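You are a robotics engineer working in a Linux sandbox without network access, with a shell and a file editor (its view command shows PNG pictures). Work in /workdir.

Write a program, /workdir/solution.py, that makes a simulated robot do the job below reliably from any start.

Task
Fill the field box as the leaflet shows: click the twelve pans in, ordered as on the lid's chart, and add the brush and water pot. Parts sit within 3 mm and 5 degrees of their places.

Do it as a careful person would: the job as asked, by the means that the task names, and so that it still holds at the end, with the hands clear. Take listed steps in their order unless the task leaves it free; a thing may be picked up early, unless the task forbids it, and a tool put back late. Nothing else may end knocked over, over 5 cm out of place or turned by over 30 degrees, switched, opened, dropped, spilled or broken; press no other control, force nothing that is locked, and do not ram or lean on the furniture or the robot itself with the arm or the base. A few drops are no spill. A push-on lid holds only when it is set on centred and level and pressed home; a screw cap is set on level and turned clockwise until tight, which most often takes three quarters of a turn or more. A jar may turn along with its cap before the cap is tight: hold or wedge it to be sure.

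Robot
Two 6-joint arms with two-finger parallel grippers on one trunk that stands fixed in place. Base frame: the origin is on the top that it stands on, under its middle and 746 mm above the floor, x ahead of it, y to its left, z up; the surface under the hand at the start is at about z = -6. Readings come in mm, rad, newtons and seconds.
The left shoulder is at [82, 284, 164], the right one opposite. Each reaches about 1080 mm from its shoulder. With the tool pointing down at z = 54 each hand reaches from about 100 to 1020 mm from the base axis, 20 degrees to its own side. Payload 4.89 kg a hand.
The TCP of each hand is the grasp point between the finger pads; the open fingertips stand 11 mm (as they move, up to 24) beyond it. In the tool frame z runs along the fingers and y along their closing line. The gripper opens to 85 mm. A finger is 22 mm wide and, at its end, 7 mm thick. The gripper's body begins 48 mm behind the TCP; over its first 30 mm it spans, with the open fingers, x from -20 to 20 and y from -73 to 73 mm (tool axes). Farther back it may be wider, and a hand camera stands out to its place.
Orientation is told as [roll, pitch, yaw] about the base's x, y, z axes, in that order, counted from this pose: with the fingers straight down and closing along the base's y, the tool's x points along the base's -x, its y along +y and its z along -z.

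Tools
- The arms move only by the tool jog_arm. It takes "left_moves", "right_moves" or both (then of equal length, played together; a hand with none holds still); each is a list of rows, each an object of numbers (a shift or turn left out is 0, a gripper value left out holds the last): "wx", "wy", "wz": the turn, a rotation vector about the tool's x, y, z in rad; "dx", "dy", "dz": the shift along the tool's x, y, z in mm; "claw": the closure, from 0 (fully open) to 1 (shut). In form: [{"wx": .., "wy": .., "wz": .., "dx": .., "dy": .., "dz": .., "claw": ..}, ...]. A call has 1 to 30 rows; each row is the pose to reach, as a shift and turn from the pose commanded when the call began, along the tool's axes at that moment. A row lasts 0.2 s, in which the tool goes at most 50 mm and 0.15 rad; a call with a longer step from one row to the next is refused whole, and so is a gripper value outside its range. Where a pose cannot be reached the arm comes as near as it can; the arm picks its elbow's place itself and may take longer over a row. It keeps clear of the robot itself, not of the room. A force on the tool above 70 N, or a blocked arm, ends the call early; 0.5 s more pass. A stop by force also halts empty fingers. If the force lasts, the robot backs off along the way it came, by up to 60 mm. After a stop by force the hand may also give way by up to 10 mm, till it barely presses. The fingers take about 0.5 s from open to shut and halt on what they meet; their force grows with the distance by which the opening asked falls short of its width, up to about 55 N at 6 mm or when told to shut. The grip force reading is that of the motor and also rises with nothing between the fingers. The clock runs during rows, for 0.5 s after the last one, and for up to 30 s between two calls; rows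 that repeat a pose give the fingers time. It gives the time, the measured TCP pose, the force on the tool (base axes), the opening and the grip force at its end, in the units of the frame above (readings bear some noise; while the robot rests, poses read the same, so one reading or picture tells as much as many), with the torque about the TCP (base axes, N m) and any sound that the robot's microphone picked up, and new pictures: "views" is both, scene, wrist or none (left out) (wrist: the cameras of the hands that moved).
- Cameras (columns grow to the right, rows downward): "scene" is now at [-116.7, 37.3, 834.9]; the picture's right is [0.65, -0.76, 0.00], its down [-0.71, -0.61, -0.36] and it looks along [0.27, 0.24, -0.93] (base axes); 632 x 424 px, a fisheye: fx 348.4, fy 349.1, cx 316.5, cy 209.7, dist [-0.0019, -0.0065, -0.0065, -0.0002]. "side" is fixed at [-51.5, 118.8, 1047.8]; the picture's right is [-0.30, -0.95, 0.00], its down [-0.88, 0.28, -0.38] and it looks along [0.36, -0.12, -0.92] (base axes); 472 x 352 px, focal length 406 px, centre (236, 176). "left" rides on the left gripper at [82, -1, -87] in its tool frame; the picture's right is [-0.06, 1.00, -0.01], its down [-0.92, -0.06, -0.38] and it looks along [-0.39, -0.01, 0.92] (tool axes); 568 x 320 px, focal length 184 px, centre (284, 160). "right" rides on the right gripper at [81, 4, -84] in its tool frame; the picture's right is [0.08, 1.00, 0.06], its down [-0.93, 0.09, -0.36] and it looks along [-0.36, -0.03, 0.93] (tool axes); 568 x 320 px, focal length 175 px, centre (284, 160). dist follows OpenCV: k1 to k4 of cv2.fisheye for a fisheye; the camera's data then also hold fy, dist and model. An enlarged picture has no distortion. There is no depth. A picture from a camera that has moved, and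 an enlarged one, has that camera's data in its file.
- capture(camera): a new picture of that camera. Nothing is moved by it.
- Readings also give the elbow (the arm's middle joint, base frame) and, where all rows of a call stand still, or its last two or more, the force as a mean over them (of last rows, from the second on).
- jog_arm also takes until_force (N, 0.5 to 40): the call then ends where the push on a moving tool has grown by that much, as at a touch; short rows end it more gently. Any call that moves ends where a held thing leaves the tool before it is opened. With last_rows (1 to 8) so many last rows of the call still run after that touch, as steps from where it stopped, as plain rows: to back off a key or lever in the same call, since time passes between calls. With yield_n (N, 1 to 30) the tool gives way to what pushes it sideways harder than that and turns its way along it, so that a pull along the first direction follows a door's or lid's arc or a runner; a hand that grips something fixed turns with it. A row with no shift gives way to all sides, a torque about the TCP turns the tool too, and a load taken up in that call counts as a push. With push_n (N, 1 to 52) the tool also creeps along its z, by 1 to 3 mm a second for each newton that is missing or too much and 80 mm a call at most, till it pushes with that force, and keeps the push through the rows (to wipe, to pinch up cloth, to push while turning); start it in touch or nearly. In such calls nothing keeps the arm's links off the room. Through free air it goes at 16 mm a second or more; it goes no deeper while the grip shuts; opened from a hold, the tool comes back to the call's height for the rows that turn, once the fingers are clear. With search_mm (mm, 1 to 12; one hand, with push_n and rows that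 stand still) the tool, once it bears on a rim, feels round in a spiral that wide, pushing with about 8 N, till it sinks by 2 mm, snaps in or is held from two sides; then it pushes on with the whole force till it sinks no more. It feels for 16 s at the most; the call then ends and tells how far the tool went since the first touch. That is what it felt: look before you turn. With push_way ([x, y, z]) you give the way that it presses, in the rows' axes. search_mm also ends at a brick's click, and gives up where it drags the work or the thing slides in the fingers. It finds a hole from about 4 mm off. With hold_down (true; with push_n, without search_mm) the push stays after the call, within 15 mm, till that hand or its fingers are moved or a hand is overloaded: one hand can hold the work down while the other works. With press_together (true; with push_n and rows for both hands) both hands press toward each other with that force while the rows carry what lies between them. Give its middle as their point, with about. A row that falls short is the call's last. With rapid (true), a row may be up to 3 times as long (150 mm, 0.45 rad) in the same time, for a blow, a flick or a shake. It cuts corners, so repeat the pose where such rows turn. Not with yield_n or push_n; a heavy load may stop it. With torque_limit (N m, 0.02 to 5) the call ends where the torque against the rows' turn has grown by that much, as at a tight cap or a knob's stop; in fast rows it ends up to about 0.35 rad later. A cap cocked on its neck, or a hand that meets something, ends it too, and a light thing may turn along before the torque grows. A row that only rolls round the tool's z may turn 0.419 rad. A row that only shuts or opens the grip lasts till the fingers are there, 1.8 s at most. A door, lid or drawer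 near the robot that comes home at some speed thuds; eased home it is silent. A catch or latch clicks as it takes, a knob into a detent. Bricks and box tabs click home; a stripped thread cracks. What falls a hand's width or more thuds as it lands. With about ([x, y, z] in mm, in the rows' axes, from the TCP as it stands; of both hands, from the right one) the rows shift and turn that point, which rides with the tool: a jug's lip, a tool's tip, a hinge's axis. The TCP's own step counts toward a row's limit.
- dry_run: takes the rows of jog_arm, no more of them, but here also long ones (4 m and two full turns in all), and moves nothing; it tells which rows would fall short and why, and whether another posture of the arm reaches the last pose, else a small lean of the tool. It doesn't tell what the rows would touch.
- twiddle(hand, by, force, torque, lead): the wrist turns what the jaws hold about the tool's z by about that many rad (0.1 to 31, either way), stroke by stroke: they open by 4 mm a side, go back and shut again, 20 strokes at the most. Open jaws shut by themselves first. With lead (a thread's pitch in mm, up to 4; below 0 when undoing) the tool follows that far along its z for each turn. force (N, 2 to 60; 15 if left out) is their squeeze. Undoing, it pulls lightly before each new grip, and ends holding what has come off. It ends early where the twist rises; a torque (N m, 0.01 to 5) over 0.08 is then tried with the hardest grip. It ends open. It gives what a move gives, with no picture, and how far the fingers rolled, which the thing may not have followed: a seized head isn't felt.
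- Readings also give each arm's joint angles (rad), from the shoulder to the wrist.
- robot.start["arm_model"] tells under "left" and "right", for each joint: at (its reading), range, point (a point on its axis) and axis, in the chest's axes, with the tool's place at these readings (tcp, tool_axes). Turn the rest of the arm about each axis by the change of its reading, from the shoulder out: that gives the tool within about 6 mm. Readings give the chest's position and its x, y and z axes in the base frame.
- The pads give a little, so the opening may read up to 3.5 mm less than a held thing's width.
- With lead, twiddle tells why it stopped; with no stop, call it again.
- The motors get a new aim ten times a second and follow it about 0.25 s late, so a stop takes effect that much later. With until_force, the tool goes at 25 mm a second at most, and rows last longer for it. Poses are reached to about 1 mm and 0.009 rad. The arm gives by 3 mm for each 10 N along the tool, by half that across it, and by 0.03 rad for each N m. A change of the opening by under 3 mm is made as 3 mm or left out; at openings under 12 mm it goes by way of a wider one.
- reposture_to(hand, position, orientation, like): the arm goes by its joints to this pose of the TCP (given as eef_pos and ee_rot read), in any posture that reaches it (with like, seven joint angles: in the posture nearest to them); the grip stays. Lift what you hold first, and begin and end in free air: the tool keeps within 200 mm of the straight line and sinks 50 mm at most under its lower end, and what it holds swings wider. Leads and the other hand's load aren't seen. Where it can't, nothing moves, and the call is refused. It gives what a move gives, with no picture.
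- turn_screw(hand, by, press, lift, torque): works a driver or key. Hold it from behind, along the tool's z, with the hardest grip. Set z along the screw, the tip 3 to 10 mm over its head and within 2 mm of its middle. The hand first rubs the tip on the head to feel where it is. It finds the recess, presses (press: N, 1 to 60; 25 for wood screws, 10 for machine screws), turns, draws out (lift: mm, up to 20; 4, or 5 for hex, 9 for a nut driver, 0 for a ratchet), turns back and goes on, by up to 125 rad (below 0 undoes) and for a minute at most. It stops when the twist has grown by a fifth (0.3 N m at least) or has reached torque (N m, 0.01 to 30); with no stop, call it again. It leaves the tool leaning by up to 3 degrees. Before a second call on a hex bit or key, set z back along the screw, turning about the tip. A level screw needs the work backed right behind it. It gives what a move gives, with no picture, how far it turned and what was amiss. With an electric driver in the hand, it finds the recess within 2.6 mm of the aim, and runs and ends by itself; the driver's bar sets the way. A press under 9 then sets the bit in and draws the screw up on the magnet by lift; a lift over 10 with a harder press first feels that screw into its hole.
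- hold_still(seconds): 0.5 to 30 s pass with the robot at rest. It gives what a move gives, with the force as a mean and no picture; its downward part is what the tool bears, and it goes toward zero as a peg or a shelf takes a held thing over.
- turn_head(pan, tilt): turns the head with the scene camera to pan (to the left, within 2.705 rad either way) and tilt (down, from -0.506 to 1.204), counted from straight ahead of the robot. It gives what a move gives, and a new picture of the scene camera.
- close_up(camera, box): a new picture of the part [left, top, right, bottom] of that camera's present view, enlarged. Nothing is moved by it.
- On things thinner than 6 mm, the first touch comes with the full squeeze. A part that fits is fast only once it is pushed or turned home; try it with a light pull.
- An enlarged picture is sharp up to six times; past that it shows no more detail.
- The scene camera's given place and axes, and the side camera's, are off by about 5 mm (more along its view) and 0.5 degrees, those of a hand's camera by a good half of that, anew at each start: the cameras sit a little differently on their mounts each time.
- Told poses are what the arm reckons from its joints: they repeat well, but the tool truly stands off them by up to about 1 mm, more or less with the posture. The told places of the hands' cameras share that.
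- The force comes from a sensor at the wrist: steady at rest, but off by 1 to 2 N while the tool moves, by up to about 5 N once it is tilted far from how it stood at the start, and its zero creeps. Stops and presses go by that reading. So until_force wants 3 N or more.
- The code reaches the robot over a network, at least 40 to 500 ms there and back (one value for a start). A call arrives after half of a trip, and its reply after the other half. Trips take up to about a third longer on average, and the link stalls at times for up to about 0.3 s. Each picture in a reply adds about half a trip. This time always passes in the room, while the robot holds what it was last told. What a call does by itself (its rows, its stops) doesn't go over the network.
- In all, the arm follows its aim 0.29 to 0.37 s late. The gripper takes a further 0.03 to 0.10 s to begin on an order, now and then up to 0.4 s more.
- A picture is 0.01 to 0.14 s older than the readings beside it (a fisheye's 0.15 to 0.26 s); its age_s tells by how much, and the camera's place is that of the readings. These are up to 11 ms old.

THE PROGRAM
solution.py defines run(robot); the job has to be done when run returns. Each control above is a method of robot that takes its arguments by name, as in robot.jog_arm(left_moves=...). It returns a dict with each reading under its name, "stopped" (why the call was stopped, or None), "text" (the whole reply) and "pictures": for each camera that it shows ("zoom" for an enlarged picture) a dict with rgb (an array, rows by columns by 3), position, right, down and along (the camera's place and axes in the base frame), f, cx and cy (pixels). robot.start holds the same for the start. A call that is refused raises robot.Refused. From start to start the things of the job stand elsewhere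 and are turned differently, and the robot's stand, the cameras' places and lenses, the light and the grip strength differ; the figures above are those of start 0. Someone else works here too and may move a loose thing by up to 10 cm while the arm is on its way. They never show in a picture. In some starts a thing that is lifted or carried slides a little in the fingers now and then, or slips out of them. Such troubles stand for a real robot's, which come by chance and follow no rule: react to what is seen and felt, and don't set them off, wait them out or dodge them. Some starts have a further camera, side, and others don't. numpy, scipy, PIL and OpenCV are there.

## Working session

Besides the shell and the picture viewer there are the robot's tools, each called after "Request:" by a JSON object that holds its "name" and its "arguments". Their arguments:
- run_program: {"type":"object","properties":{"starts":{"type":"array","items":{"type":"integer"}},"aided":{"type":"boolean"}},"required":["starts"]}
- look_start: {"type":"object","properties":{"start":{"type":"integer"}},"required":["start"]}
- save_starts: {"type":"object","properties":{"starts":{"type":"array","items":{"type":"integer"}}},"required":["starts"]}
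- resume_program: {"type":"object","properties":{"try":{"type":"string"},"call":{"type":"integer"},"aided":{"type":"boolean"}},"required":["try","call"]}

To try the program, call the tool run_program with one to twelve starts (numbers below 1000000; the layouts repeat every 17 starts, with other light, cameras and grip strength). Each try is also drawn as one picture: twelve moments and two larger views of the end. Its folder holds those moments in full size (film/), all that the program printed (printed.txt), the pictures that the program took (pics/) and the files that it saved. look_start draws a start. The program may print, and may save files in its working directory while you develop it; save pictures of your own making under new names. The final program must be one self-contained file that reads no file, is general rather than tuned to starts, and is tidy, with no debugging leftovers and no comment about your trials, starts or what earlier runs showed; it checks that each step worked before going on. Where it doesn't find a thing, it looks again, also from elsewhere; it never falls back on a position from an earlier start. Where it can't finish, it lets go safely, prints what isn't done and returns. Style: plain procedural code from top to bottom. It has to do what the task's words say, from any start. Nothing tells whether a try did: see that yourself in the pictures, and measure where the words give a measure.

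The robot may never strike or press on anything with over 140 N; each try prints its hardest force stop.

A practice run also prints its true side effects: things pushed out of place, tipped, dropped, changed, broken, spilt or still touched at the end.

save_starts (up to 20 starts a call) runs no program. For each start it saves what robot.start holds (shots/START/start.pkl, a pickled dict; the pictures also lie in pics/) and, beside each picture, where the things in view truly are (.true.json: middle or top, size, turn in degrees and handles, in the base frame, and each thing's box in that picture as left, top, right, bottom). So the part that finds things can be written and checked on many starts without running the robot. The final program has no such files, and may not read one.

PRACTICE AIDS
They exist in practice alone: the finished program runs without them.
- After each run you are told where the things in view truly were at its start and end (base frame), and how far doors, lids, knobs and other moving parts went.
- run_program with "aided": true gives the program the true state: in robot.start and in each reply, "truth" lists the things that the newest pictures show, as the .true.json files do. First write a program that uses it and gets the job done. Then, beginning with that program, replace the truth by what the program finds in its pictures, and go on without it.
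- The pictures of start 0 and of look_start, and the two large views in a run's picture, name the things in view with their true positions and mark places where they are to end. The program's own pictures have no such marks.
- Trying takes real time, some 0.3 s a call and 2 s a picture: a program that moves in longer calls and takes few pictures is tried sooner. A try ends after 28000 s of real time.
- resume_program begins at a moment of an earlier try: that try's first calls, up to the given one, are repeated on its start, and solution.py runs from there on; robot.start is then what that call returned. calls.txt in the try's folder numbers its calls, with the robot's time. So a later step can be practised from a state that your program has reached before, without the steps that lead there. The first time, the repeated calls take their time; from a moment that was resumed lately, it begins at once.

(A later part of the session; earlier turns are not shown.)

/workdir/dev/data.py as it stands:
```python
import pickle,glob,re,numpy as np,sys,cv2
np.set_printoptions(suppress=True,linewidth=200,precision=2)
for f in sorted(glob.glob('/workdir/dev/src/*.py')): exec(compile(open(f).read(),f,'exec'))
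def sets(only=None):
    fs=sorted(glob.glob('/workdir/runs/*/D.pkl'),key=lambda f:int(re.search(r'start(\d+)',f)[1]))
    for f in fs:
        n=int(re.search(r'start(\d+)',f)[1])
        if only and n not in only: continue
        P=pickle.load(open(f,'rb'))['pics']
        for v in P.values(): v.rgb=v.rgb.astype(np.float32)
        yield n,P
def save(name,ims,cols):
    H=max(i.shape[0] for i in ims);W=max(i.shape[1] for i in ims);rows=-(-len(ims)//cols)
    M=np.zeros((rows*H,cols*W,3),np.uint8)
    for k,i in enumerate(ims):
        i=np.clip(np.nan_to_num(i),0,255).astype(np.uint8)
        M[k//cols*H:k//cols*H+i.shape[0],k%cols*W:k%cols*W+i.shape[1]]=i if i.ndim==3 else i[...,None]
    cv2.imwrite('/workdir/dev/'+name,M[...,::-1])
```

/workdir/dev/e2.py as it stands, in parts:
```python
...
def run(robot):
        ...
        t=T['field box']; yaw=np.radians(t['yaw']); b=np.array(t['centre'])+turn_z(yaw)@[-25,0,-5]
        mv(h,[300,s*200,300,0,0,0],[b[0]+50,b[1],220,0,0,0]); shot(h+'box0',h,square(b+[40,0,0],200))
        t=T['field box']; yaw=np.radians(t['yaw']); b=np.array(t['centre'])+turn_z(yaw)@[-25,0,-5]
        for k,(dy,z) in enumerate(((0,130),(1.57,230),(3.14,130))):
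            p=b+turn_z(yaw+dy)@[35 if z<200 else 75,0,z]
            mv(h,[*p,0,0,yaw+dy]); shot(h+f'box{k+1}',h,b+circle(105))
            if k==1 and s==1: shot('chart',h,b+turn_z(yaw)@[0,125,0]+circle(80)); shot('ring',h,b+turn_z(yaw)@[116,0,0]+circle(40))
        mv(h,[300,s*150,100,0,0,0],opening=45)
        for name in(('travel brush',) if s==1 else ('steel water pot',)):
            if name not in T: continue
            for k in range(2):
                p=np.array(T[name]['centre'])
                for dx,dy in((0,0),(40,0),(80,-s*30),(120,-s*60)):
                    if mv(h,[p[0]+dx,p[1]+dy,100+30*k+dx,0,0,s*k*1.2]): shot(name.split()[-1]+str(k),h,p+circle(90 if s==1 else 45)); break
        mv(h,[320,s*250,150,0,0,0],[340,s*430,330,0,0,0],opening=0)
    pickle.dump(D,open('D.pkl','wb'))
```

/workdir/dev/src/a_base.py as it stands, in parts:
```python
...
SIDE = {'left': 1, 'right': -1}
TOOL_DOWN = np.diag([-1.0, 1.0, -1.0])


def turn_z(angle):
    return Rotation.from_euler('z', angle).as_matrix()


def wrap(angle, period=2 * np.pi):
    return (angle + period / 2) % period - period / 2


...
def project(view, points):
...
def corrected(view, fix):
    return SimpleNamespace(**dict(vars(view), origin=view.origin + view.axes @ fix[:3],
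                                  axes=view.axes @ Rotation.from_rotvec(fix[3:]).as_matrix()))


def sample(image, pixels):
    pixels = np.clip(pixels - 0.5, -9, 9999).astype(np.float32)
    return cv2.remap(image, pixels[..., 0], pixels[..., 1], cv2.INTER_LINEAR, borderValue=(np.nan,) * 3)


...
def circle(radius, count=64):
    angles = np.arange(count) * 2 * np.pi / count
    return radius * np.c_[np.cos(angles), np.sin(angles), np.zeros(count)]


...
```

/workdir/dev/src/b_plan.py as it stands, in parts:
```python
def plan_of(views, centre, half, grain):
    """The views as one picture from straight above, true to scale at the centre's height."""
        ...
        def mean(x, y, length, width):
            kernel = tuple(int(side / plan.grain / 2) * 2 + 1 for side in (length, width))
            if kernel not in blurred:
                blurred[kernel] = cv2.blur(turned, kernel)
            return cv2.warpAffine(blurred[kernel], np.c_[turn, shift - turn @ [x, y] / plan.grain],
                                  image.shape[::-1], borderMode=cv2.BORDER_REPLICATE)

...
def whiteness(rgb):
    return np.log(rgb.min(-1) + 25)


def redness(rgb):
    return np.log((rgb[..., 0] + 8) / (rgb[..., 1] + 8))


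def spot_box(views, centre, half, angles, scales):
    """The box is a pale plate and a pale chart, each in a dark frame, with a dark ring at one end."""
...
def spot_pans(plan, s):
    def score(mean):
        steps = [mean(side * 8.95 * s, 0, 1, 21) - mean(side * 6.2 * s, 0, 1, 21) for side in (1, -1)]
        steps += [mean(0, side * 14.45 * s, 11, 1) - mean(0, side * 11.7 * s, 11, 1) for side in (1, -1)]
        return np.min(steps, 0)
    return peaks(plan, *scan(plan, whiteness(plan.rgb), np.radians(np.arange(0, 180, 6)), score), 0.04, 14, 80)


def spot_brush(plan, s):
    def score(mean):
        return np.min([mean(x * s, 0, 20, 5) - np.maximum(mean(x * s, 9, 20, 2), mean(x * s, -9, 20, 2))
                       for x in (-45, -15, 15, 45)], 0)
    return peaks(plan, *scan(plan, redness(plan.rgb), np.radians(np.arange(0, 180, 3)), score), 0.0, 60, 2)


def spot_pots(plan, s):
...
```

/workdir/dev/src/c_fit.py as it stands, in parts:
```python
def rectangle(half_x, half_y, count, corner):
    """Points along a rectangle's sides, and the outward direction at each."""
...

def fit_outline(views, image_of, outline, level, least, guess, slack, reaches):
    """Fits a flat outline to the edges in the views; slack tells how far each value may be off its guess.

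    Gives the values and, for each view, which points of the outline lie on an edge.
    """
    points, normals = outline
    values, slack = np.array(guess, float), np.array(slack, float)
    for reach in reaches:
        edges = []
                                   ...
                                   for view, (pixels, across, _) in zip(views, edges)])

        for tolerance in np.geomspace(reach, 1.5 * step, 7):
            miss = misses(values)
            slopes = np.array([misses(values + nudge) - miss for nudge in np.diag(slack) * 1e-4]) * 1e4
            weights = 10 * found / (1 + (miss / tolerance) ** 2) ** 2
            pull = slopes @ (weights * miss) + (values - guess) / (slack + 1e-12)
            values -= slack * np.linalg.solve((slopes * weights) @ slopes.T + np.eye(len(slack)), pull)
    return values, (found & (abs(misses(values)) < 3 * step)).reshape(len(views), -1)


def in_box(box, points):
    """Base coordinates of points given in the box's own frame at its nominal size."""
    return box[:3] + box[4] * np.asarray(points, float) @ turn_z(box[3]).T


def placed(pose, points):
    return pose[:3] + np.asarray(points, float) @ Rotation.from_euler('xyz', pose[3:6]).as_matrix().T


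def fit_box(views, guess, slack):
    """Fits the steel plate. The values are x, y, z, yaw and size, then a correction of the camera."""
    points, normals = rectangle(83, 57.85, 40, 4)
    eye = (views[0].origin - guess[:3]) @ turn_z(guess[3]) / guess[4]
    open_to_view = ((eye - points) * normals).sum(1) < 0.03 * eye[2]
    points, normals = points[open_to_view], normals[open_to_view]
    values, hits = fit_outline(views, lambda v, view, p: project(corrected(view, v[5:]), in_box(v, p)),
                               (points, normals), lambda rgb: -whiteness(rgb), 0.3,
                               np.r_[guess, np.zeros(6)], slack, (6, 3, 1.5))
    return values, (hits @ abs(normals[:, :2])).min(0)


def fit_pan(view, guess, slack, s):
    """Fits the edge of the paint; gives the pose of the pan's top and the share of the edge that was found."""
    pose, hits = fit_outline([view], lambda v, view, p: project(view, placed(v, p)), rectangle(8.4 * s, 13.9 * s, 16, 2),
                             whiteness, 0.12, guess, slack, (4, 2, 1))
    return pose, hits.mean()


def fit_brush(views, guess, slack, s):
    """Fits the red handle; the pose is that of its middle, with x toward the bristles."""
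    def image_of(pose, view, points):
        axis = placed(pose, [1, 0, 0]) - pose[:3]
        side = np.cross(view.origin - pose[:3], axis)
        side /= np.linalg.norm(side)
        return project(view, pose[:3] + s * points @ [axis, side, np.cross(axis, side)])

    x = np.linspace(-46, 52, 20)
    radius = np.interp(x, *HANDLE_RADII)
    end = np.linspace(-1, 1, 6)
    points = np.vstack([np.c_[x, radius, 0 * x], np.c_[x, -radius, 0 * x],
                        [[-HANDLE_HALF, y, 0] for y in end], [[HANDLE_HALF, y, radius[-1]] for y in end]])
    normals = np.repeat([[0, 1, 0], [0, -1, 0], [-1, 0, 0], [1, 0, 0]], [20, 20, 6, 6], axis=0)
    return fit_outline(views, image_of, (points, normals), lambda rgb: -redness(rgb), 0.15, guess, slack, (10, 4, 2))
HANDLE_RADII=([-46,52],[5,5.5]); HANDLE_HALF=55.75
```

```bash
cd /workdir/dev; python - <<'E'
s=open('src/c_fit.py').read()
a=s.index('def fit_box'); b=s.index('def fit_pan')
s=s[:a]+'''def fit_box(views, guess, slack):
    """Fits the steel plate. The values are x, y, z, yaw and size, then a correction of the camera."""
    points, normals = rectangle(83, 57.85, 40, 4)
    eye = (views[0].origin - guess[:3]) @ turn_z(guess[3]) / guess[4]
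    open_to_view = ((eye - points) * normals).sum(1) < 0.03 * eye[2]
    points, normals = points[open_to_view], normals[open_to_view]
    values, hits = fit_outline(views, lambda v, view, p: project(corrected(view, v[5:]), in_box(v, p)),
                               (points, normals), lambda rgb: -whiteness(rgb), 0.3,
                               np.r_[guess, np.zeros(6)][:11], np.r_[slack, np.zeros(6)][:11], (5, 3, 1.5))
    sides = np.c_[normals[:, 0] != 0, normals[:, 1] > 0, normals[:, 1] < 0]
    return values, (hits @ sides.astype(int)).min()


def find_box(view, near, reach, turn, scales):
    """Seeks the box round the pose near and fits it; gives None where it is not to be seen."""
    angles = near[3] + np.radians(np.arange(-turn, turn + 1, 2))
    spot = spot_box([view], near[:3], (reach + 200, reach + 200), angles, scales)
    if spot and spot[2] > 0.35:
        slack = [9, 9, 0, 0.1, np.ptp(scales)]
        values, hits = fit_box([view], np.r_[spot[0], spot[1], spot[3]], slack)
        if hits >= 25:
            return values[:5]
    return None


def fit_camera(views, boxes):
    """Box and camera correction from three views, the first and last of them from opposite sides."""
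    box = (boxes[0] + boxes[2]) / 2
    guess = np.r_[box, (box - boxes[0])[:3] @ views[0].axes, 0, 0, 0]
    return fit_box(views, guess, [9, 9, 9, 0.1, 0.05, 4, 4, 4, 0.01, 0.01, 0.01])


'''+s[b:]
open('src/c_fit.py','w').write(s)
E
cat > t.py <<'E'
from data import *
import time
ims=[];CAL={}
for n,P in sets():
    T=P['chart'].truth; t=T['field box']; z=t['foot_top_z'][0]; s0=t['size'][0]/227.5
    for h in SIDE:
        t0=time.time(); V=[P[h+f'box{i}'] for i in(1,2,3)]
        B=[find_box(v,np.r_[t['centre'][:2],0,np.radians(t['yaw'])],40,10,(.95,1,1.05)) for v in V]
        if any(b is None for b in B): print(n,h,B); continue
        v,k=fit_camera(V,B)
        print(n,h[0],k,v[:3],np.round(v[3:5],4).tolist(),round(s0,3),z,v[5:8],v[8:]*1000,round(time.time()-t0,1))
        dz=z+4.5*v[4]-v[2]; v[2]+=dz; v[5:8]+=P[h+'box1'].axes.T@[0,0,dz]; CAL[n,h]=v
pickle.dump(CAL,open('cal.pkl','wb'))
E
python t.py
cat > t2.py <<'E'
from data import *
CAL=pickle.load(open('cal.pkl','rb'))
acc={}
for n,P in sets(range(2,14)):
    for h in SIDE:
        if (n,h) not in CAL: continue
        v=CAL[n,h]
        for i in(1,2,3):
            c=corrected(P[h+f'box{i}'],v[5:])
            X,Y=np.meshgrid(np.arange(-100,150,.15),np.arange(65,-65,-.15))
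            for z in(3,):
                acc.setdefault(z,[]).append(sample(c.rgb,project(c,in_box(v,np.stack([X,Y,X*0+z],-1)))).astype(np.float16))
M=np.nan_to_num(np.nanmean(np.array(acc[3])[...,1],0,dtype=np.float32)); np.save('mean.npy',M)
g=M[int((65-40)/.15):int((65-20)/.15)].mean(0)+M[int((65+20)/.15):int((65+40)/.15)].mean(0); xs=np.arange(-100,150,.15)
from scipy.ndimage import gaussian_filter1d as G
d=G(g,8)-G(g,30); print([round(xs[i],2) for i in range(1,len(d)-1) if d[i]<d[i-1] and d[i]<d[i+1] and d[i]<-10])
M=np.repeat(M[...,None],3,2)
for x in range(-100,150,10): cv2.line(M,(int((x+100)/.15),425),(int((x+100)/.15),441),(255,255,0)); cv2.putText(M,str(x),(int((x+100)/.15),455),0,.4,(255,255,0))
for y in range(-60,61,5): cv2.line(M,(660,int((65-y)/.15)),(640,int((65-y)/.15)),(255,255,0))
save('a.png',[M],1)
E
python t2.py
```

```text
1 left [array([315.09,   8.46,   0.  ,  -1.47,   1.  ]), array([315.25,  10.19,   0.  ,  -1.47,   0.99]), None]
1 right [array([314.27,   6.33,   0.  ,  -1.46,   1.01]), array([316.91,   9.98,   0.  ,  -1.46,   1.  ]), None]
2 l 40 [299.42 -85.64   1.67] [-1.5686, 0.9448] 0.949 -4.0 [-0.67 -0.56  0.02] [ 5.62 -5.91  4.77] 0.6
2 right [array([295.28, -87.25,   0.  ,  -1.57,   0.98]), None, array([301.75, -83.45,   0.  ,  -1.57,   0.98])]
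3 l 40 [223.43  91.96  -1.54] [-1.6867, 1.0459] 1.042 -4.0 [-0.11  2.54  0.46] [ 0.34  4.37 -8.87] 0.6
3 r 40 [223.19  92.12   5.59] [-1.6879, 1.0438] 1.042 -4.0 [-0.61  3.25  2.65] [4.56 0.87 0.19] 0.6
4 l 40 [282.89 -57.03   2.61] [-1.3473, 1.0316] 1.037 -1.0 [ 0.96 -0.59  0.28] [ 9.1  -2.83 -2.01] 0.6
4 r 40 [283.6  -56.54   4.81] [-1.35, 1.0332] 1.037 -1.0 [-0.47  2.15  0.77] [ 5.98 -5.1   4.32] 0.6
5 l 40 [245.72 135.62  -5.07] [-1.4925, 1.0281] 1.033 -8.0 [-0.94 -4.27 -3.27] [ 0.74 -0.53  4.8 ] 0.6
5 right [array([248.88, 139.65,   0.  ,  -1.49,   1.03]), None, array([242.63, 131.64,   0.  ,  -1.49,   1.03])]
6 l 40 [307.61  40.08   1.93] [-1.5955, 0.9882] 0.989 -7.0 [1.16 2.02 1.16] [-5.51  3.74 -1.66] 0.7
6 r 40 [307.16  40.11  -2.19] [-1.5978, 0.9889] 0.989 -7.0 [ 1.62  0.04 -0.51] [1.26 2.37 5.42] 0.7
7 l 40 [295.17 -21.51   4.62] [-1.2863, 0.9628] 0.963 -2.0 [1.74 1.98 2.11] [-0.31  3.05  2.18] 0.6
7 right [array([296.22, -20.01,   0.  ,  -1.28,   0.98]), None, array([293.94, -22.71,   0.  ,  -1.28,   0.98])]
8 l 28 [335.8   68.24   1.87] [-1.6529, 1.0209] 1.024 -6.0 [-2.17  1.08  1.27] [-2.35 -4.72  1.88] 0.6
8 r 40 [334.63  68.37  -3.33] [-1.6536, 1.0263] 1.024 -6.0 [ 2.35 -4.91 -2.89] [-1.66 -2.1  -0.48] 0.7
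9 l 40 [286.54 -68.63   1.85] [-1.5968, 0.9324] 0.936 -6.0 [2.93 1.35 1.32] [ 1.87  2.66 -5.33] 0.7
9 r 40 [286.07 -69.35   0.57] [-1.5995, 0.9341] 0.936 -6.0 [1.82 4.15 2.36] [-1.21  1.39 -3.98] 0.6
10 left [array([308.22, -54.99,   0.  ,  -1.63,   0.99]), None, array([312.45, -56.29,   0.  ,  -1.63,   0.99])]
10 r 35 [310.14 -56.21  -0.76] [-1.6286, 0.9745] 0.976 -2.0 [-4.01 -2.33 -1.2 ] [0.83 6.25 5.63] 0.6
11 l 40 [294.88 -58.75  -5.14] [-1.536, 1.0037] 1.007 -9.0 [2.24 2.28 0.01] [ 9.28  1.02 -4.52] 0.7
11 r 40 [295.46 -58.5   -2.04] [-1.5388, 0.9997] 1.007 -9.0 [-0.18  3.26  1.34] [ 1.57 -1.66 -2.15] 0.6
12 l 31 [248.72 -12.03  -7.99] [-1.428, 0.9562] 0.958 -9.0 [-3.21 -2.09 -3.12] [ 3.77  0.04 -3.08] 0.7
12 r 40 [248.76 -11.88  -0.35] [-1.4372, 0.9576] 0.958 -9.0 [-1.26  1.41  0.18] [ 1.   -2.7   2.01] 0.6
13 l 40 [244.21   7.58   7.19] [-1.598, 0.9651] 0.971 -1.0 [2.01 0.85 1.61] [-0.73 -0.99  8.66] 0.7
13 r 40 [244.28   7.09  -0.09] [-1.5902, 0.9694] 0.971 -1.0 [-2.05 -1.64 -0.9 ] [-0.19  2.15 -4.85] 0.7
[np.float64(-84.7), np.float64(-69.1), np.float64(-45.7), np.float64(-25.0), np.float64(-22.15), np.float64(-1.45), np.float64(22.1), np.float64(45.65), np.float64(69.05), np.float64(84.35)]
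```

View /workdir/dev/a.png

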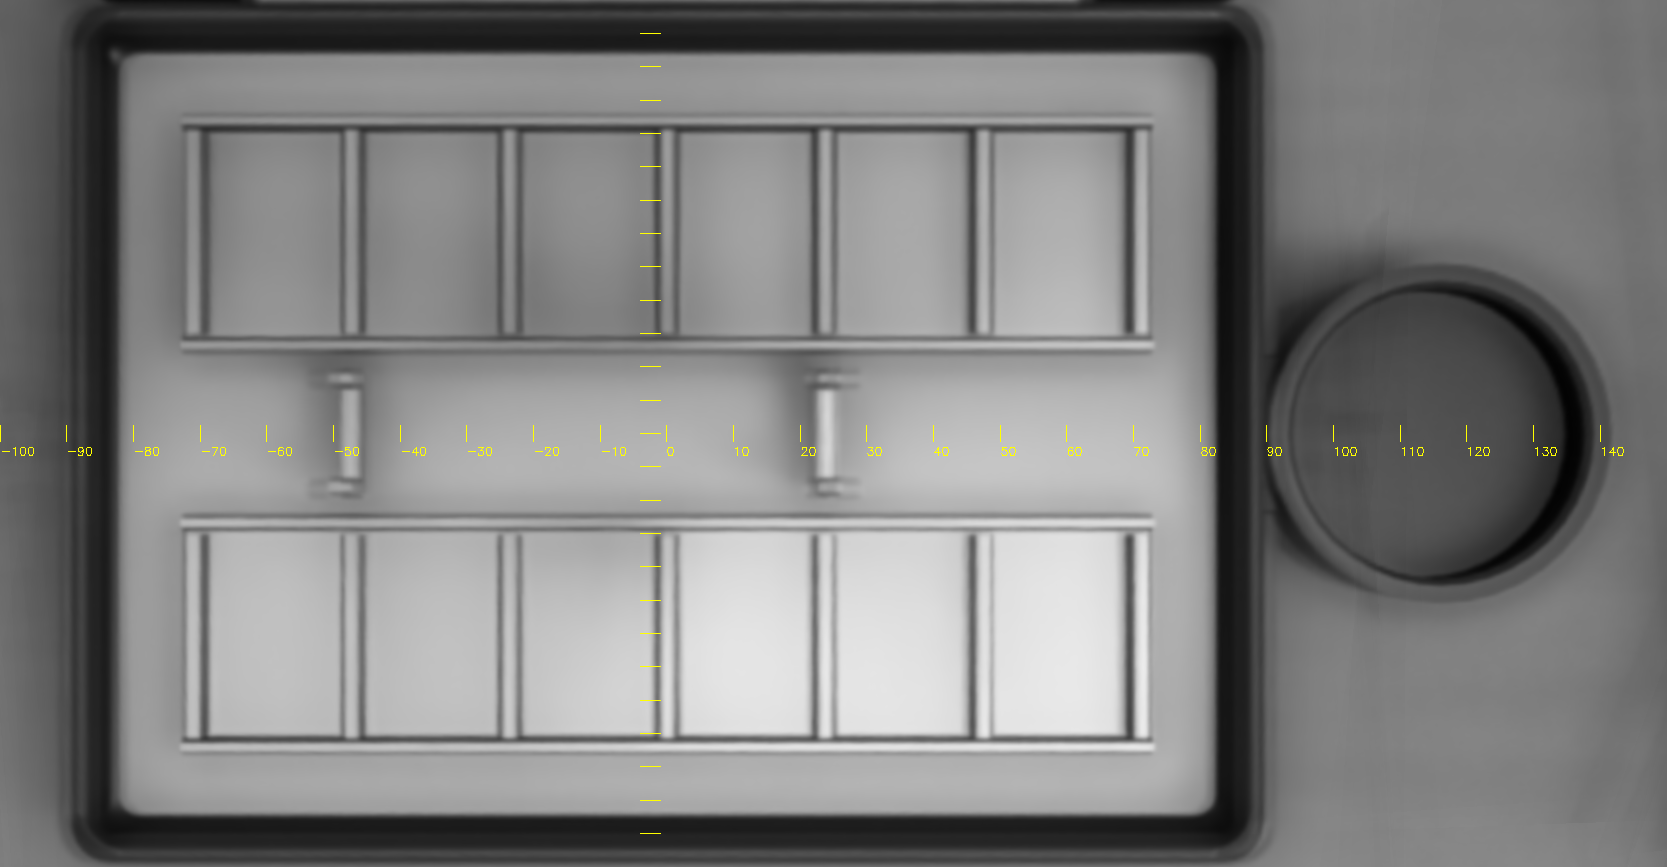

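```bash
cd /workdir/dev; cat > t2.py <<'E'
from data import *
CAL=pickle.load(open('cal.pkl','rb'))
acc={};ims=[];ring={};br=[]
for n,P in sets(range(2,14)):
    for h in SIDE:
        if (n,h) not in CAL: ims.append(P[h+'box2'].rgb); continue
        v=CAL[n,h]
        for k in[h+f'box{i}' for i in(1,2,3)]+['ring']*(h=='left'):
            c=corrected(P[k],v[5:]); g=c.rgb[...,1].copy()
            if k!='ring':
              X,Y=np.meshgrid(np.arange(-80,80,.1),np.r_[20:40,-40:-20])
              for z in(1,2,3,4,5): acc.setdefault(z,[]).append(np.nanmean(sample(g,project(c,in_box(v,np.stack([X,Y,X*0+z],-1)))),0))
            X,Y=np.meshgrid(np.arange(85,150,.15),np.arange(32,-32,-.15))
            for z in(2,4,6,8):
                o=sample(g,project(c,in_box(v,np.stack([X,Y,X*0+z],-1)))); ring.setdefault(z,[]).append(np.hypot(*np.gradient(np.log(o+10))).astype(np.float16))
xs=np.arange(-80,80,.1)
from scipy.ndimage import gaussian_filter1d as G
for z,a in acc.items():
    g=np.nanmean(a,0); d=G(g,7,order=2); ii=[i for i in range(1,len(d)-1) if d[i]<d[i-1] and d[i]<d[i+1] and abs(wrap(xs[i],23.7))<1]
    print(z,xs[ii],d[ii].mean())
R=[]
for z,a in ring.items():
    M=np.nan_to_num(np.nanmean(a,0,dtype=np.float32)); R.append(M*3000)
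    best=[]
    for rr in(np.arange(20.5,23.5,.1),np.arange(24,27,.1)):
        best.append(max((float(np.sqrt(sample(M,(np.c_[cx-85+circle(r)[:,0],32-circle(r)[:,1]]/.15+.5)[None])).mean()),round(float(cx),1),round(float(r),1)) for cx in np.arange(112,120,.1) for r in rr))
    print(z,best)
save('a.png',[cv2.resize(i,None,fx=.75,fy=.75) for i in ims]+R,4)
for n,P in sets(range(2,14)):
    if (n,'left') not in CAL: continue
    v=CAL[n,'left']; c=corrected(P['brush0'],v[5:]); t=c.truth['travel brush']
    X,Y=np.meshgrid(np.arange(-85,85,.2),np.arange(10,-10,-.2))
    o=np.nan_to_num(sample(c.rgb,project(c,in_box(np.r_[t['centre'],np.radians(t['yaw']),v[4]],np.stack([X,Y,X*0],-1)))))
    br.append(o); r=redness(o); m=r>(np.median(r[45:55,100:500])+np.median(r[:8]))/2; w=m.sum(0)*.1; ii=np.where(w>2)[0]
    print(n,t['tilt'],np.array(t['size'])/v[4],X[0,ii[[0,-1]]],w[ii[0]+10:ii[-1]:45])
save('b.png',br,2)
E
python t2.py 2>&1 | grep -v -i warn
```

```text
1 [-71.4 -47.5 -23.7   0.1  23.8  47.7  71.5] -0.38768557
2 [-71.2 -47.4 -23.7   0.1  23.8  47.5  71.3] -0.48149437
3 [-71.  -47.3 -23.6  -0.   23.7  47.4  71.1] -0.5486843
4 [-70.8 -47.2 -23.6  -0.   23.6  47.2  70.9] -0.57290745
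5 [-70.6 -47.  -23.5  -0.   23.5  47.   70.6] -0.549921
2 [(0.36655691266059875, 116.0, 21.8), (0.28568339347839355, 116.4, 25.6)]
4 [(0.37290212512016296, 115.3, 21.7), (0.29381075501441956, 115.7, 25.4)]
6 [(0.3730342388153076, 114.6, 21.5), (0.30037322640419006, 114.9, 25.3)]
8 [(0.3726420998573303, 114.3, 22.4), (0.29874616861343384, 114.2, 25.1)]
2 15 [153.48  11.64  11.64] [-68.6  32.8] [2.8 4.9 5.  5.2 5.2 5.5 5.4 5.5 5.6 5.7 5.8 5.5]
3 0 [152.03  11.47  11.47] [-71.8  37.2] [5.9 5.4 5.3 5.3 5.3 5.2 5.3 5.4 4.4 5.3 5.3 5.2]
4 6 [153.15  11.63  11.63] [-79.   35.8] [4.3 5.2 5.2 5.3 5.4 5.8 5.4 5.4 5.5 5.6 5.5 5.4 5. ]
5 7 [152.7   11.67  11.67] [-54.6  37.2] [6.9 6.9 6.6 6.3 6.  6.2 5.9 5.9 5.8 5.7]
6 7 [152.8   12.14  12.14] [-73.8  37.4] [4.3 5.3 5.  5.  5.5 5.5 5.6 5.8 5.8 5.4 5.9 5.7 5.7]
7 0 [152.68  11.43  11.43] [-77.4  34.8] [3.9 4.7 4.8 4.9 5.  5.2 5.1 5.1 5.2 5.2 5.3 5.4 5.3]
8 94 [152.8   11.75  11.75] [-74.4  38.2] [4.3 4.9 5.1 5.1 5.3 5.  5.4 5.4 5.3 4.6 4.4 4.8 5.3]
9 0 [153.37  11.8   11.8 ] [-76.6  37.8] [4.9 5.5 5.7 5.5 5.7 5.7 5.  4.8 4.2 5.2 5.6 5.5 5.5]
11 0 [152.43  11.96  11.96] [-76.8  34.6] [3.8 4.3 4.5 4.6 4.9 4.9 4.9 5.  5.1 5.2 5.2 5.2 5.2]
12 3 [152.69  11.5   11.5 ] [-75.4  63.6] [5.1 6.  6.  6.1 6.1 6.1 6.4 6.3 6.5 6.3 6.6 6.4 6.1 0.  0.  1.8]
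13 6 [153.36  11.4   11.4 ] [-77.8  35.8] [5.2 5.8 5.4 5.1 5.2 5.2 5.9 5.8 5.8 5.7 5.6 5.6 5.5]
```

View /workdir/dev/a.png

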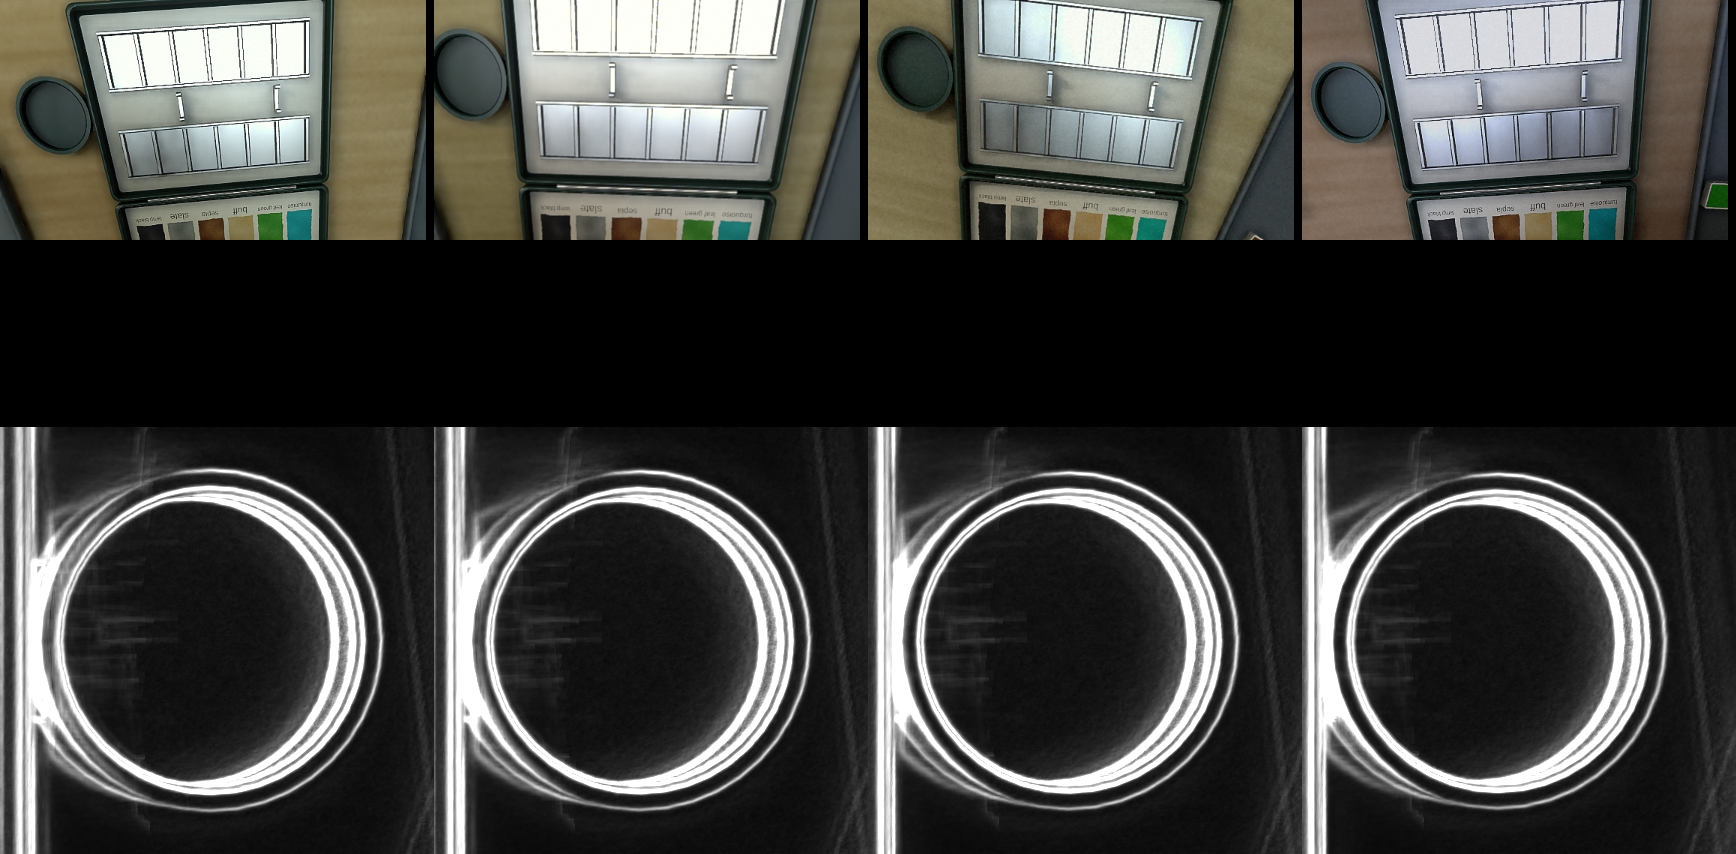

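View /workdir/dev/b.png

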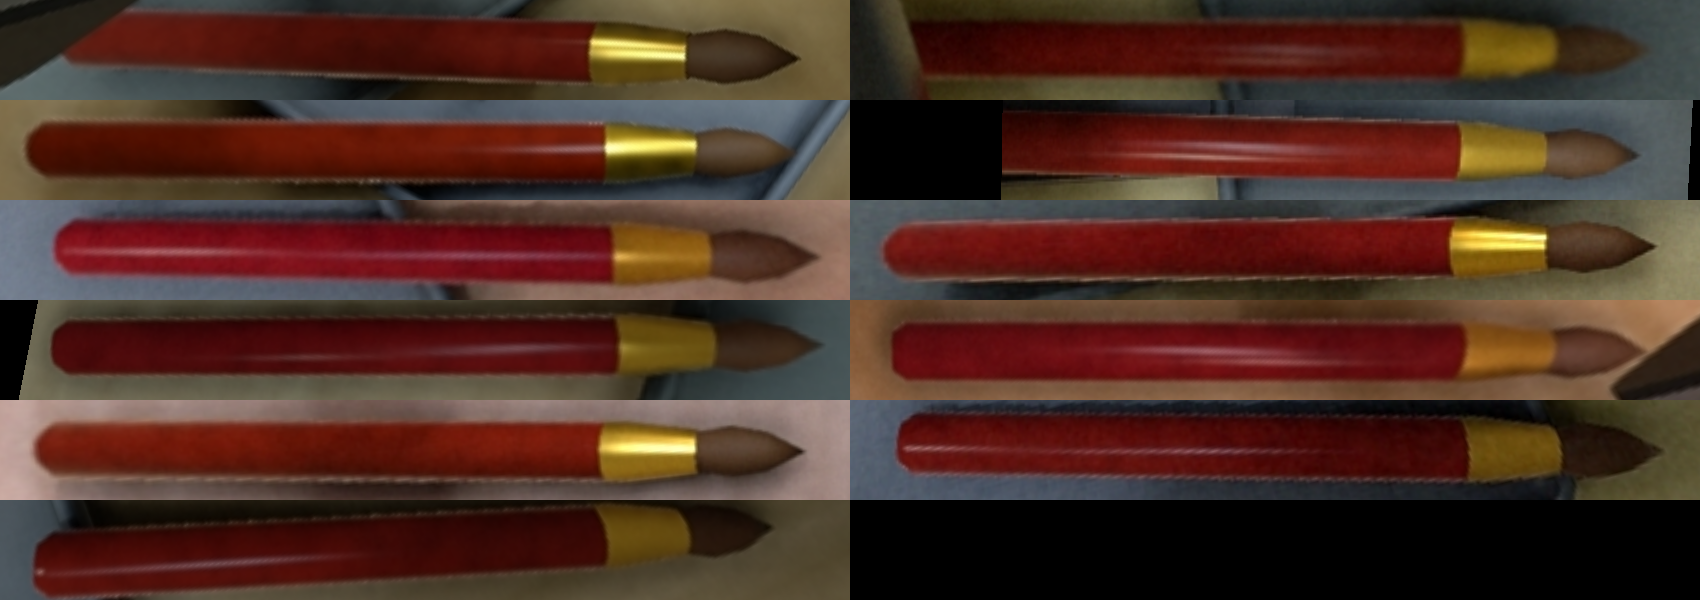

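```bash
cd /workdir/dev; python - <<'E'
s=open('src/c_fit.py').read()
a=s.index('def fit_pan')
s=s[:a]+'''def fit_pan(view, guess, slack, s):
    """Fits the edge of the paint; gives the pose of the pan's top and the share of the edge that was found."""
    pose, hits = fit_outline([view], lambda v, view, p: project(view, placed(v, p)), rectangle(8.4 * s, 13.9 * s, 16, 2),
                             whiteness, 0.1, guess, slack, (3, 1.5, 1))
    return pose, hits.mean()


def fit_brush(views, guess, slack, s):
    """Fits the red handle; gives the pose of its middle, x toward the bristles, and how well it was seen."""
    def image_of(pose, view, points):
        axis = placed(pose, [1, 0, 0]) - pose[:3]
        side = np.cross(view.origin - pose[:3], axis)
        side /= np.linalg.norm(side)
        if (view.origin - pose[:3]) @ axis < -HANDLE_HALF * s:
            points = np.where(points[..., :1] < 0, points * [1, 1, -1], points)
        return project(view, pose[:3] + s * points @ [axis, side, np.cross(axis, side)])

    sides = [[x, side * HANDLE_RADIUS, 0] for side in (1, -1) for x in np.linspace(-50, 52, 20)]
    ends = [[end * HANDLE_HALF, y, z] for end, z in ((-1, 3.5), (1, HANDLE_RADIUS)) for y in np.linspace(-1.5, 1.5, 6)]
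    normals = np.repeat([[0, 1, 0], [0, -1, 0], [-1, 0, 0], [1, 0, 0]], [20, 20, 6, 6], axis=0)
    pose, hits = fit_outline(views, image_of, (np.array(sides + ends), normals), lambda rgb: -redness(rgb), 0.15,
                             guess, slack, (5, 3, 2), 0.7)
    return pose, min(hits[:, :40].mean(), 2 * hits[:, 40:].mean())


def patch(view, pose, half_x, half_y):
    x, y = np.meshgrid(np.linspace(-half_x, half_x, 40), np.linspace(-half_y, half_y, 40))
    return np.nan_to_num(sample(view.rgb, project(view, placed(pose, np.stack([x, y, 0 * x], -1))))).reshape(-1, 3)


def level_pose(point, yaw):
    return np.r_[point, 0, 0, yaw]


def best_view(views, point):
    def inset(view):
        pixel = project(view, point)
        return min(*pixel, *(view.rgb.shape[1::-1] - pixel))
    return max(views, key=inset)


def chart_colours(views, box):
    """The twelve swatches, and the white of the paper round each."""
    colours, whites = [], []
    for row, column in SEATS:
        pose = level_pose(in_box(box, [(column - 2.5) * 25.8, 130.5 + 26.5 * row, 0]), box[3])
        view = best_view(views, pose[:3])
        colours.append(np.median(patch(view, pose, 7, 13), 0))
        whites.append(np.percentile(patch(view, pose, 14.5 * box[4], 21 * box[4]), 85, 0))
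    return np.array(colours), np.array(whites) + 1


def pan_colour(view, pose, s):
    """The paint's colour, and the white of the pan's rim."""
    rim = sample(view.rgb, project(view, placed(pose, rectangle(8.95 * s, 14.45 * s, 16, 2)[0]))[None])[0]
    return np.median(patch(view, pose, 6, 11), 0), np.median(np.nan_to_num(rim), 0) + 1


def colour_gaps(colour, swatches, leeway):
    """How unlike each swatch a colour is, where it may look brighter or darker by the leeway."""
    gains = np.geomspace(1 / leeway, leeway, 9)[:, None, None]
    return np.linalg.norm(np.sqrt(gains * colour + 0.1) - np.sqrt(swatches + 0.1), axis=2).min(0)


def find_pans(views, centre, half, s):
    poses = []
    for point, yaw, _ in spot_pans(plan_of(views, centre, half, 1.0), s):
        pose, share = fit_pan(best_view(views, point), level_pose(point, yaw), [5, 5, 5, 0.05, 0.05, 0.2], s)
        if share > 0.5 and all(np.linalg.norm((pose - other)[:2]) > 10 for other, _ in poses):
            poses.append((pose, share))
    return poses


def find_brush(views, centre, half, s):
    """The rough pose of the brush. The ferrule end is the one that goes on in yellow and then brown."""
    for point, yaw, score in spot_brush(plan_of(views, centre, half, 1.5), s):
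        x, y = np.meshgrid(np.arange(-130, 131.0) * s, [-10, -2, 0, 2, 10])
        points = placed(level_pose(point, yaw), np.stack([x, y, 0 * x], -1))
        strip = np.nan_to_num(np.nanmean([sample(view.rgb, project(view, points)) for view in views], 0), nan=50)
        line = strip[1:4].mean(0)
        middle = 100 + np.convolve(redness(line), np.ones(113), 'same')[100:161].argmax()
        tint = np.log((line[:, 1] + 8) / (line[:, 2] + 8))
        odd = abs(np.log((line + 8) / (strip[[0, 4]] + 8))).sum(-1).min(0)
        ends = [tint[middle + end * 65] + odd[middle + end * np.arange(60, 88)].mean() for end in (1, -1)]
        return level_pose(points[2, middle], yaw + np.pi * np.argmax(ends)), score, ends
    return None
'''
s=s.replace("guess, slack, reaches):","guess, slack, reaches, within=0.35):").replace("< 3 * step))","< max(within, 3 * step)))")
open('src/c_fit.py','w').write(s)
s=open('src/a_base.py').read()
s=s.replace("TOOL_DOWN = np.diag([-1.0, 1.0, -1.0])\n","""TOOL_DOWN = np.diag([-1.0, 1.0, -1.0])

SEATS = [(row, column) for row in (1, -1) for column in (0, 1, 3, 2, 4, 5)]
HANDLE_HALF, HANDLE_RADIUS = 56.2, 5.5
""")
open('src/a_base.py','w').write(s)
s=open('src/b_plan.py').read()
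s=s.replace("0.04, 14, 80)","0.08, 14, 200)")
open('src/b_plan.py','w').write(s)
E
cat > t2.py <<'E'
from data import *
import time,warnings; warnings.simplefilter('ignore')
NAMES=dict(zip([(r,c) for r in(1,-1) for c in range(6)],'primrose,marigold,vermilion,magenta,violet,cobalt,turquoise,leaf green,buff,sepia,slate,lamp black'.split(',')))
CAL=pickle.load(open('cal.pkl','rb'))
for n,P in sets(range(2,14)):
    b=CAL.get((n,'left'),CAL.get((n,'right')))[:5]; s=b[4]; z=b[2]-4.5*s
    V=[v for k,v in P.items() if k[0]=='s']; T=V[-1].truth
    p=spot_box(V,b[:3],(220,220),[b[3]],[s])[0]; V=[corrected(v,np.r_[(b[:3]-p)@v.axes,0,0,0]) for v in V]
    t0=time.time(); F=find_pans(V,np.array([300,0,z+13]),(320,620),s); t1=time.time()
    sw,wh=chart_colours(V,b); white=np.median(wh,0); good=[];bad=[]
    for pose,share in F:
        d,k=min((np.linalg.norm(pose[:2]-t['centre'][:2]),k) for k,t in T.items() if 'paint pan' in k)
        g=colour_gaps(pan_colour(best_view(V,pose[:3]),pose,s)[0]/white,sw/wh,1.4)
        if d<14: i=[NAMES[q]+' paint pan' for q in SEATS].index(k); good.append((share,d,g[i],np.delete(g,i).min()-g[i],k))
        else: bad.append((round(float(share),2),pose[:2].round().tolist()))
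    G=np.array([g[:4] for g in good])
    print(n,len(good),'share',G[:,0].min().round(2),'err',G[:,1].max().round(),'gap',G[:,2].max().round(2),'margin',G[:,3].min().round(2),good[G[:,3].argmin()][4][:6],bad,round(t1-t0,1))
    if (n,'left') in CAL:
        W=[corrected(P[k],CAL[n,'left'][5:]) for k in('brush0','brush1')]; t=W[1].truth['travel brush']
        r=find_brush(W[1:],np.r_[t['centre'][:2],z+12],(90,90),s)
        if r:
            pose,q=fit_brush(W,r[0],[9,9,9,0,.15,.1],s)
            print('    brush',round(r[1],2),np.array(r[2]),round(q,2),(placed(pose,[20.2*s,0,0])-t['centre'])@turn_z(pose[5]),np.degrees([pose[4],wrap(pose[5]-np.radians(t['yaw']))]),t['tilt'],end='')
    if (n,'right') in CAL:
      for k in('pot0','pot1'):
        w=corrected(P[k],CAL[n,'right'][5:]); t=w.truth['steel water pot']; top=t['foot_top_z'][1]
        r=max((q for dz in np.arange(-8,9,1.) for q in spot_pots(plan_of([w],np.r_[t['centre'][:2],top+dz],(40,40),.4),s)),key=lambda q:q[2],default=None)
        print('  pot',r and (r[0]-np.r_[t['centre'][:2],top],round(float(r[2]),2)),end='')
    print()
E
python t2.py
```

```text
2 12 share 0.91 err 7.0 gap 0.05 margin 0.07 primro [(0.92, [564.0, -25.0]), (0.62, [360.0, -18.0]), (0.78, [594.0, -31.0]), (0.59, [556.0, -184.0]), (0.83, [588.0, -82.0]), (0.62, [551.0, -54.0]), (0.61, [563.0, -208.0]), (0.62, [558.0, -228.0]), (0.62, [545.0, 108.0]), (0.53, [475.0, -64.0]), (0.73, [610.0, 112.0])] 3.6
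    brush 0.77 [2.03 0.03] 0.95 [-0.51 -0.11 -2.56] [-7.67  0.84] 15
3 12 share 1.0 err 5.0 gap 0.14 margin 0.06 sepia  [(0.72, [572.0, 102.0]), (0.88, [592.0, 82.0]), (0.8, [597.0, 96.0]), (0.73, [566.0, 88.0]), (0.62, [565.0, -49.0]), (0.78, [575.0, 39.0]), (0.58, [553.0, -112.0]), (0.72, [555.0, 60.0]), (0.7, [561.0, 74.0]), (0.66, [281.0, 7.0]), (0.75, [550.0, 46.0]), (0.84, [587.0, 67.0]), (0.83, [581.0, 53.0]), (0.98, [457.0, -79.0]), (0.89, [465.0, -44.0]), (0.64, [495.0, 59.0]), (0.58, [531.0, -50.0]), (0.59, [497.0, 85.0]), (0.67, [511.0, 115.0]), (0.7, [516.0, -104.0]), (0.52, [557.0, -68.0]), (0.61, [587.0, -150.0]), (0.78, [492.0, -55.0]), (0.88, [487.0, -93.0]), (0.92, [491.0, -76.0]), (0.53, [426.0, 116.0]), (0.7, [521.0, -91.0])] 4.0
    brush 1.14 [1.79 2.93] 0.85 [-0.1   0.27 -2.49] [-0.86 -0.53] 0  pot (array([ 0.4,  0.4, -1. ]), 0.85)  pot (array([ 0. ,  0.4, -1. ]), 0.86)
4 12 share 1.0 err 10.0 gap 0.1 margin 0.08 primro [(0.72, [544.0, -3.0]), (0.53, [574.0, -8.0]), (0.64, [331.0, 32.0]), (0.8, [546.0, -198.0]), (0.86, [543.0, -162.0]), (0.86, [571.0, -171.0]), (0.67, [570.0, -61.0]), (0.98, [607.0, -13.0]), (0.64, [531.0, -57.0]), (0.94, [603.0, -70.0]), (0.55, [533.0, -31.0]), (0.75, [544.0, -211.0]), (0.7, [601.0, 119.0]), (0.97, [605.0, -27.0]), (0.66, [515.0, 133.0]), (0.69, [576.0, -194.0]), (0.58, [402.0, -253.0]), (0.56, [546.0, -32.0]), (0.52, [567.0, -158.0]), (0.67, [583.0, 138.0])] 3.9
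    brush 1.11 [0.52 2.03] 0.96 [-0.28 -0.08 -1.71] [2.85 0.17] 6  pot None  pot (array([ 0. ,  0.4, -2. ]), 0.83)
5 12 share 1.0 err 6.0 gap 0.14 margin 0.05 primro [(0.75, [514.0, 181.0]), (0.64, [318.0, 66.0]), (0.92, [574.0, 181.0]), (0.89, [516.0, 20.0]), (1.0, [601.0, 166.0]), (0.98, [600.0, 122.0]), (0.58, [543.0, 181.0]), (0.95, [572.0, 123.0]), (1.0, [602.0, 181.0]), (0.72, [541.0, 127.0]), (0.69, [505.0, 125.0]), (0.59, [587.0, 24.0]), (0.89, [573.0, 138.0]), (0.7, [506.0, 150.0]), (0.95, [600.0, 136.0]), (0.95, [600.0, 151.0]), (0.95, [522.0, -15.0]), (0.69, [565.0, 312.0]), (0.92, [573.0, 152.0]), (0.59, [480.0, 312.0]), (0.92, [574.0, 167.0]), (0.52, [549.0, 15.0]), (0.73, [523.0, -30.0]), (0.58, [618.0, 36.0]), (0.53, [545.0, 153.0]), (0.7, [585.0, 9.0])] 4.0
    brush 0.81 [0.68 2.37] 0.91 [ 0.44  0.54 -0.17] [ 6.81 -0.58] 7
6 11 share 0.94 err 7.0 gap 0.14 margin 0.0 marigo [(0.72, [562.0, 124.0]), (0.67, [368.0, -33.0]), (0.61, [591.0, 122.0]), (0.77, [587.0, 69.0]), (0.77, [558.0, -34.0]), (0.7, [552.0, 93.0]), (0.86, [563.0, -68.0]), (0.75, [550.0, 69.0]), (0.59, [584.0, -104.0]), (0.62, [533.0, 255.0]), (0.72, [563.0, -51.0]), (0.56, [564.0, 95.0]), (0.89, [582.0, 261.0]), (0.58, [604.0, 268.0])] 4.0
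    brush 1.3 [2.87 0.25] 1.0 [ 0.54 -0.19 -0.53] [-6.34  0.14] 7  pot (array([ 0. ,  0.4, -3. ]), 0.75)  pot (array([-0.4,  0.4, -2. ]), 0.8)
7 12 share 1.0 err 7.0 gap 0.18 margin 0.01 marigo [(0.72, [564.0, 43.0]), (0.88, [597.0, 40.0]), (0.75, [590.0, -12.0]), (0.72, [333.0, 65.0]), (0.59, [560.0, -118.0]), (0.61, [560.0, -145.0]), (0.75, [553.0, 14.0]), (0.59, [566.0, 9.0]), (0.52, [483.0, -16.0]), (0.53, [546.0, 179.0]), (0.55, [464.0, 50.0]), (0.53, [447.0, -369.0]), (0.52, [472.0, 23.0]), (0.62, [558.0, -2.0]), (0.52, [488.0, -30.0]), (0.61, [585.0, 10.0]), (0.67, [612.0, 187.0])] 4.2
    brush 1.16 [2.75 0.17] 0.89 [ 0.05  0.26 -1.29] [-0.26  0.51] 0
8 12 share 1.0 err 4.0 gap 0.17 margin 0.09 buff p [(0.73, [609.0, 74.0]), (0.64, [393.0, -11.0]), (0.73, [587.0, 22.0]), (0.91, [575.0, -83.0]), (0.7, [593.0, 46.0]), (0.56, [591.0, -156.0]), (0.92, [574.0, -118.0]), (0.69, [610.0, -133.0]), (0.61, [574.0, -133.0]), (0.52, [600.0, 210.0]), (0.72, [618.0, 14.0])] 3.8
    brush 1.08 [2.45 0.32] 1.0 [ 0.73  0.82 -1.45] [-5.12  0.46] 94  pot (array([-1.2,  0.4,  0. ]), 0.87)  pot (array([ 0. ,  0.4, -1. ]), 0.85)
9 12 share 0.98 err 5.0 gap 0.16 margin -0.01 buff p [(0.94, [558.0, -0.0]), (0.91, [583.0, -7.0]), (0.59, [546.0, -59.0]), (0.64, [530.0, -161.0]), (0.72, [575.0, -58.0]), (0.61, [534.0, -186.0]), (0.64, [347.0, -2.0]), (0.59, [604.0, -78.0]), (0.61, [599.0, -225.0]), (0.64, [526.0, -206.0]), (0.7, [581.0, -34.0]), (0.64, [554.0, -33.0]), (0.7, [611.0, -49.0]), (0.72, [600.0, -198.0]), (0.55, [562.0, -173.0]), (0.52, [542.0, -232.0]), (0.52, [541.0, -29.0])] 3.8
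    brush 0.94 [0.41 1.51] 1.0 [-0.27  0.19 -1.66] [-0.06  0.02] 0  pot (array([ 0.4, -0.8, -2. ]), 0.76)  pot (array([ 0. , -1.2, -3. ]), 0.8)
10 12 share 1.0 err 6.0 gap 0.21 margin -0.03 primro [(0.77, [598.0, -42.0]), (0.78, [611.0, -102.0]), (0.56, [559.0, -201.0]), (0.73, [579.0, -70.0]), (0.55, [364.0, 342.0]), (0.61, [561.0, -227.0]), (0.58, [559.0, -246.0]), (0.53, [606.0, 93.0]), (0.64, [593.0, -74.0])] 3.4
  pot (array([ 0.4,  0. , -2. ]), 0.78)  pot (array([ 0. , -0.4, -2. ]), 0.8)
11 12 share 0.98 err 5.0 gap 0.12 margin 0.06 primro [(0.77, [539.0, -35.0]), (0.97, [598.0, -51.0]), (0.88, [512.0, -190.0]), (0.64, [354.0, 15.0]), (0.73, [519.0, -87.0]), (0.73, [568.0, -43.0]), (0.84, [511.0, -226.0]), (0.75, [525.0, -63.0]), (0.98, [585.0, -106.0]), (0.97, [589.0, -93.0]), (0.97, [595.0, -65.0]), (0.64, [555.0, -94.0]), (0.98, [610.0, -115.0]), (0.64, [515.0, -241.0]), (0.64, [532.0, 99.0]), (0.67, [512.0, -210.0]), (0.61, [537.0, -64.0]), (0.59, [555.0, -60.0])] 3.8
    brush 0.94 [2.01 0.09] 0.85 [-0.05 -0.15 -0.99] [-0.84  0.21] 0  pot (array([ 0.8,  0. , -3. ]), 0.74)  pot (array([ 0.4, -0.8, -4. ]), 0.74)
12 12 share 1.0 err 5.0 gap 0.19 margin 0.01 primro [(0.88, [538.0, 37.0]), (0.72, [559.0, -20.0]), (0.62, [298.0, 67.0]), (0.59, [527.0, -126.0]), (0.86, [566.0, 32.0]), (0.69, [598.0, 27.0]), (0.77, [524.0, 7.0]), (0.72, [528.0, -173.0]), (0.66, [587.0, -30.0]), (0.59, [533.0, -150.0]), (0.52, [545.0, -196.0]), (0.52, [564.0, 18.0]), (0.55, [522.0, 172.0]), (0.61, [537.0, 2.0]), (0.52, [583.0, -121.0]), (0.61, [586.0, 178.0])] 3.8
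    brush 1.36 [3.17 0.01] 1.0 [ 0.49  0.4  -1.25] [-2.02  0.36] 3  pot (array([ 1.2, -0.4, -3. ]), 0.74)  pot (array([ 0.4,  0. , -2. ]), 0.82)
13 12 share 1.0 err 8.0 gap 0.18 margin 0.03 primro [(0.84, [516.0, 40.0]), (0.91, [544.0, 34.0]), (0.58, [305.0, 79.0]), (0.8, [496.0, -14.0]), (0.66, [491.0, -121.0]), (0.78, [500.0, 10.0]), (0.84, [570.0, 28.0]), (0.73, [533.0, -18.0]), (0.61, [497.0, -147.0]), (0.67, [489.0, -169.0]), (0.64, [519.0, -170.0]), (0.66, [589.0, -21.0]), (0.67, [540.0, 20.0]), (0.64, [505.0, 174.0]), (0.64, [595.0, -124.0])] 3.9
    brush 1.13 [ 2.1  -0.04] 1.0 [ 0.41 -0.06 -2.27] [ 7.19 -0.14] 6  pot (array([ 0. , -0.4,  0. ]), 0.82)  pot (array([ 0.8, -0.8, -2. ]), 0.85)
```

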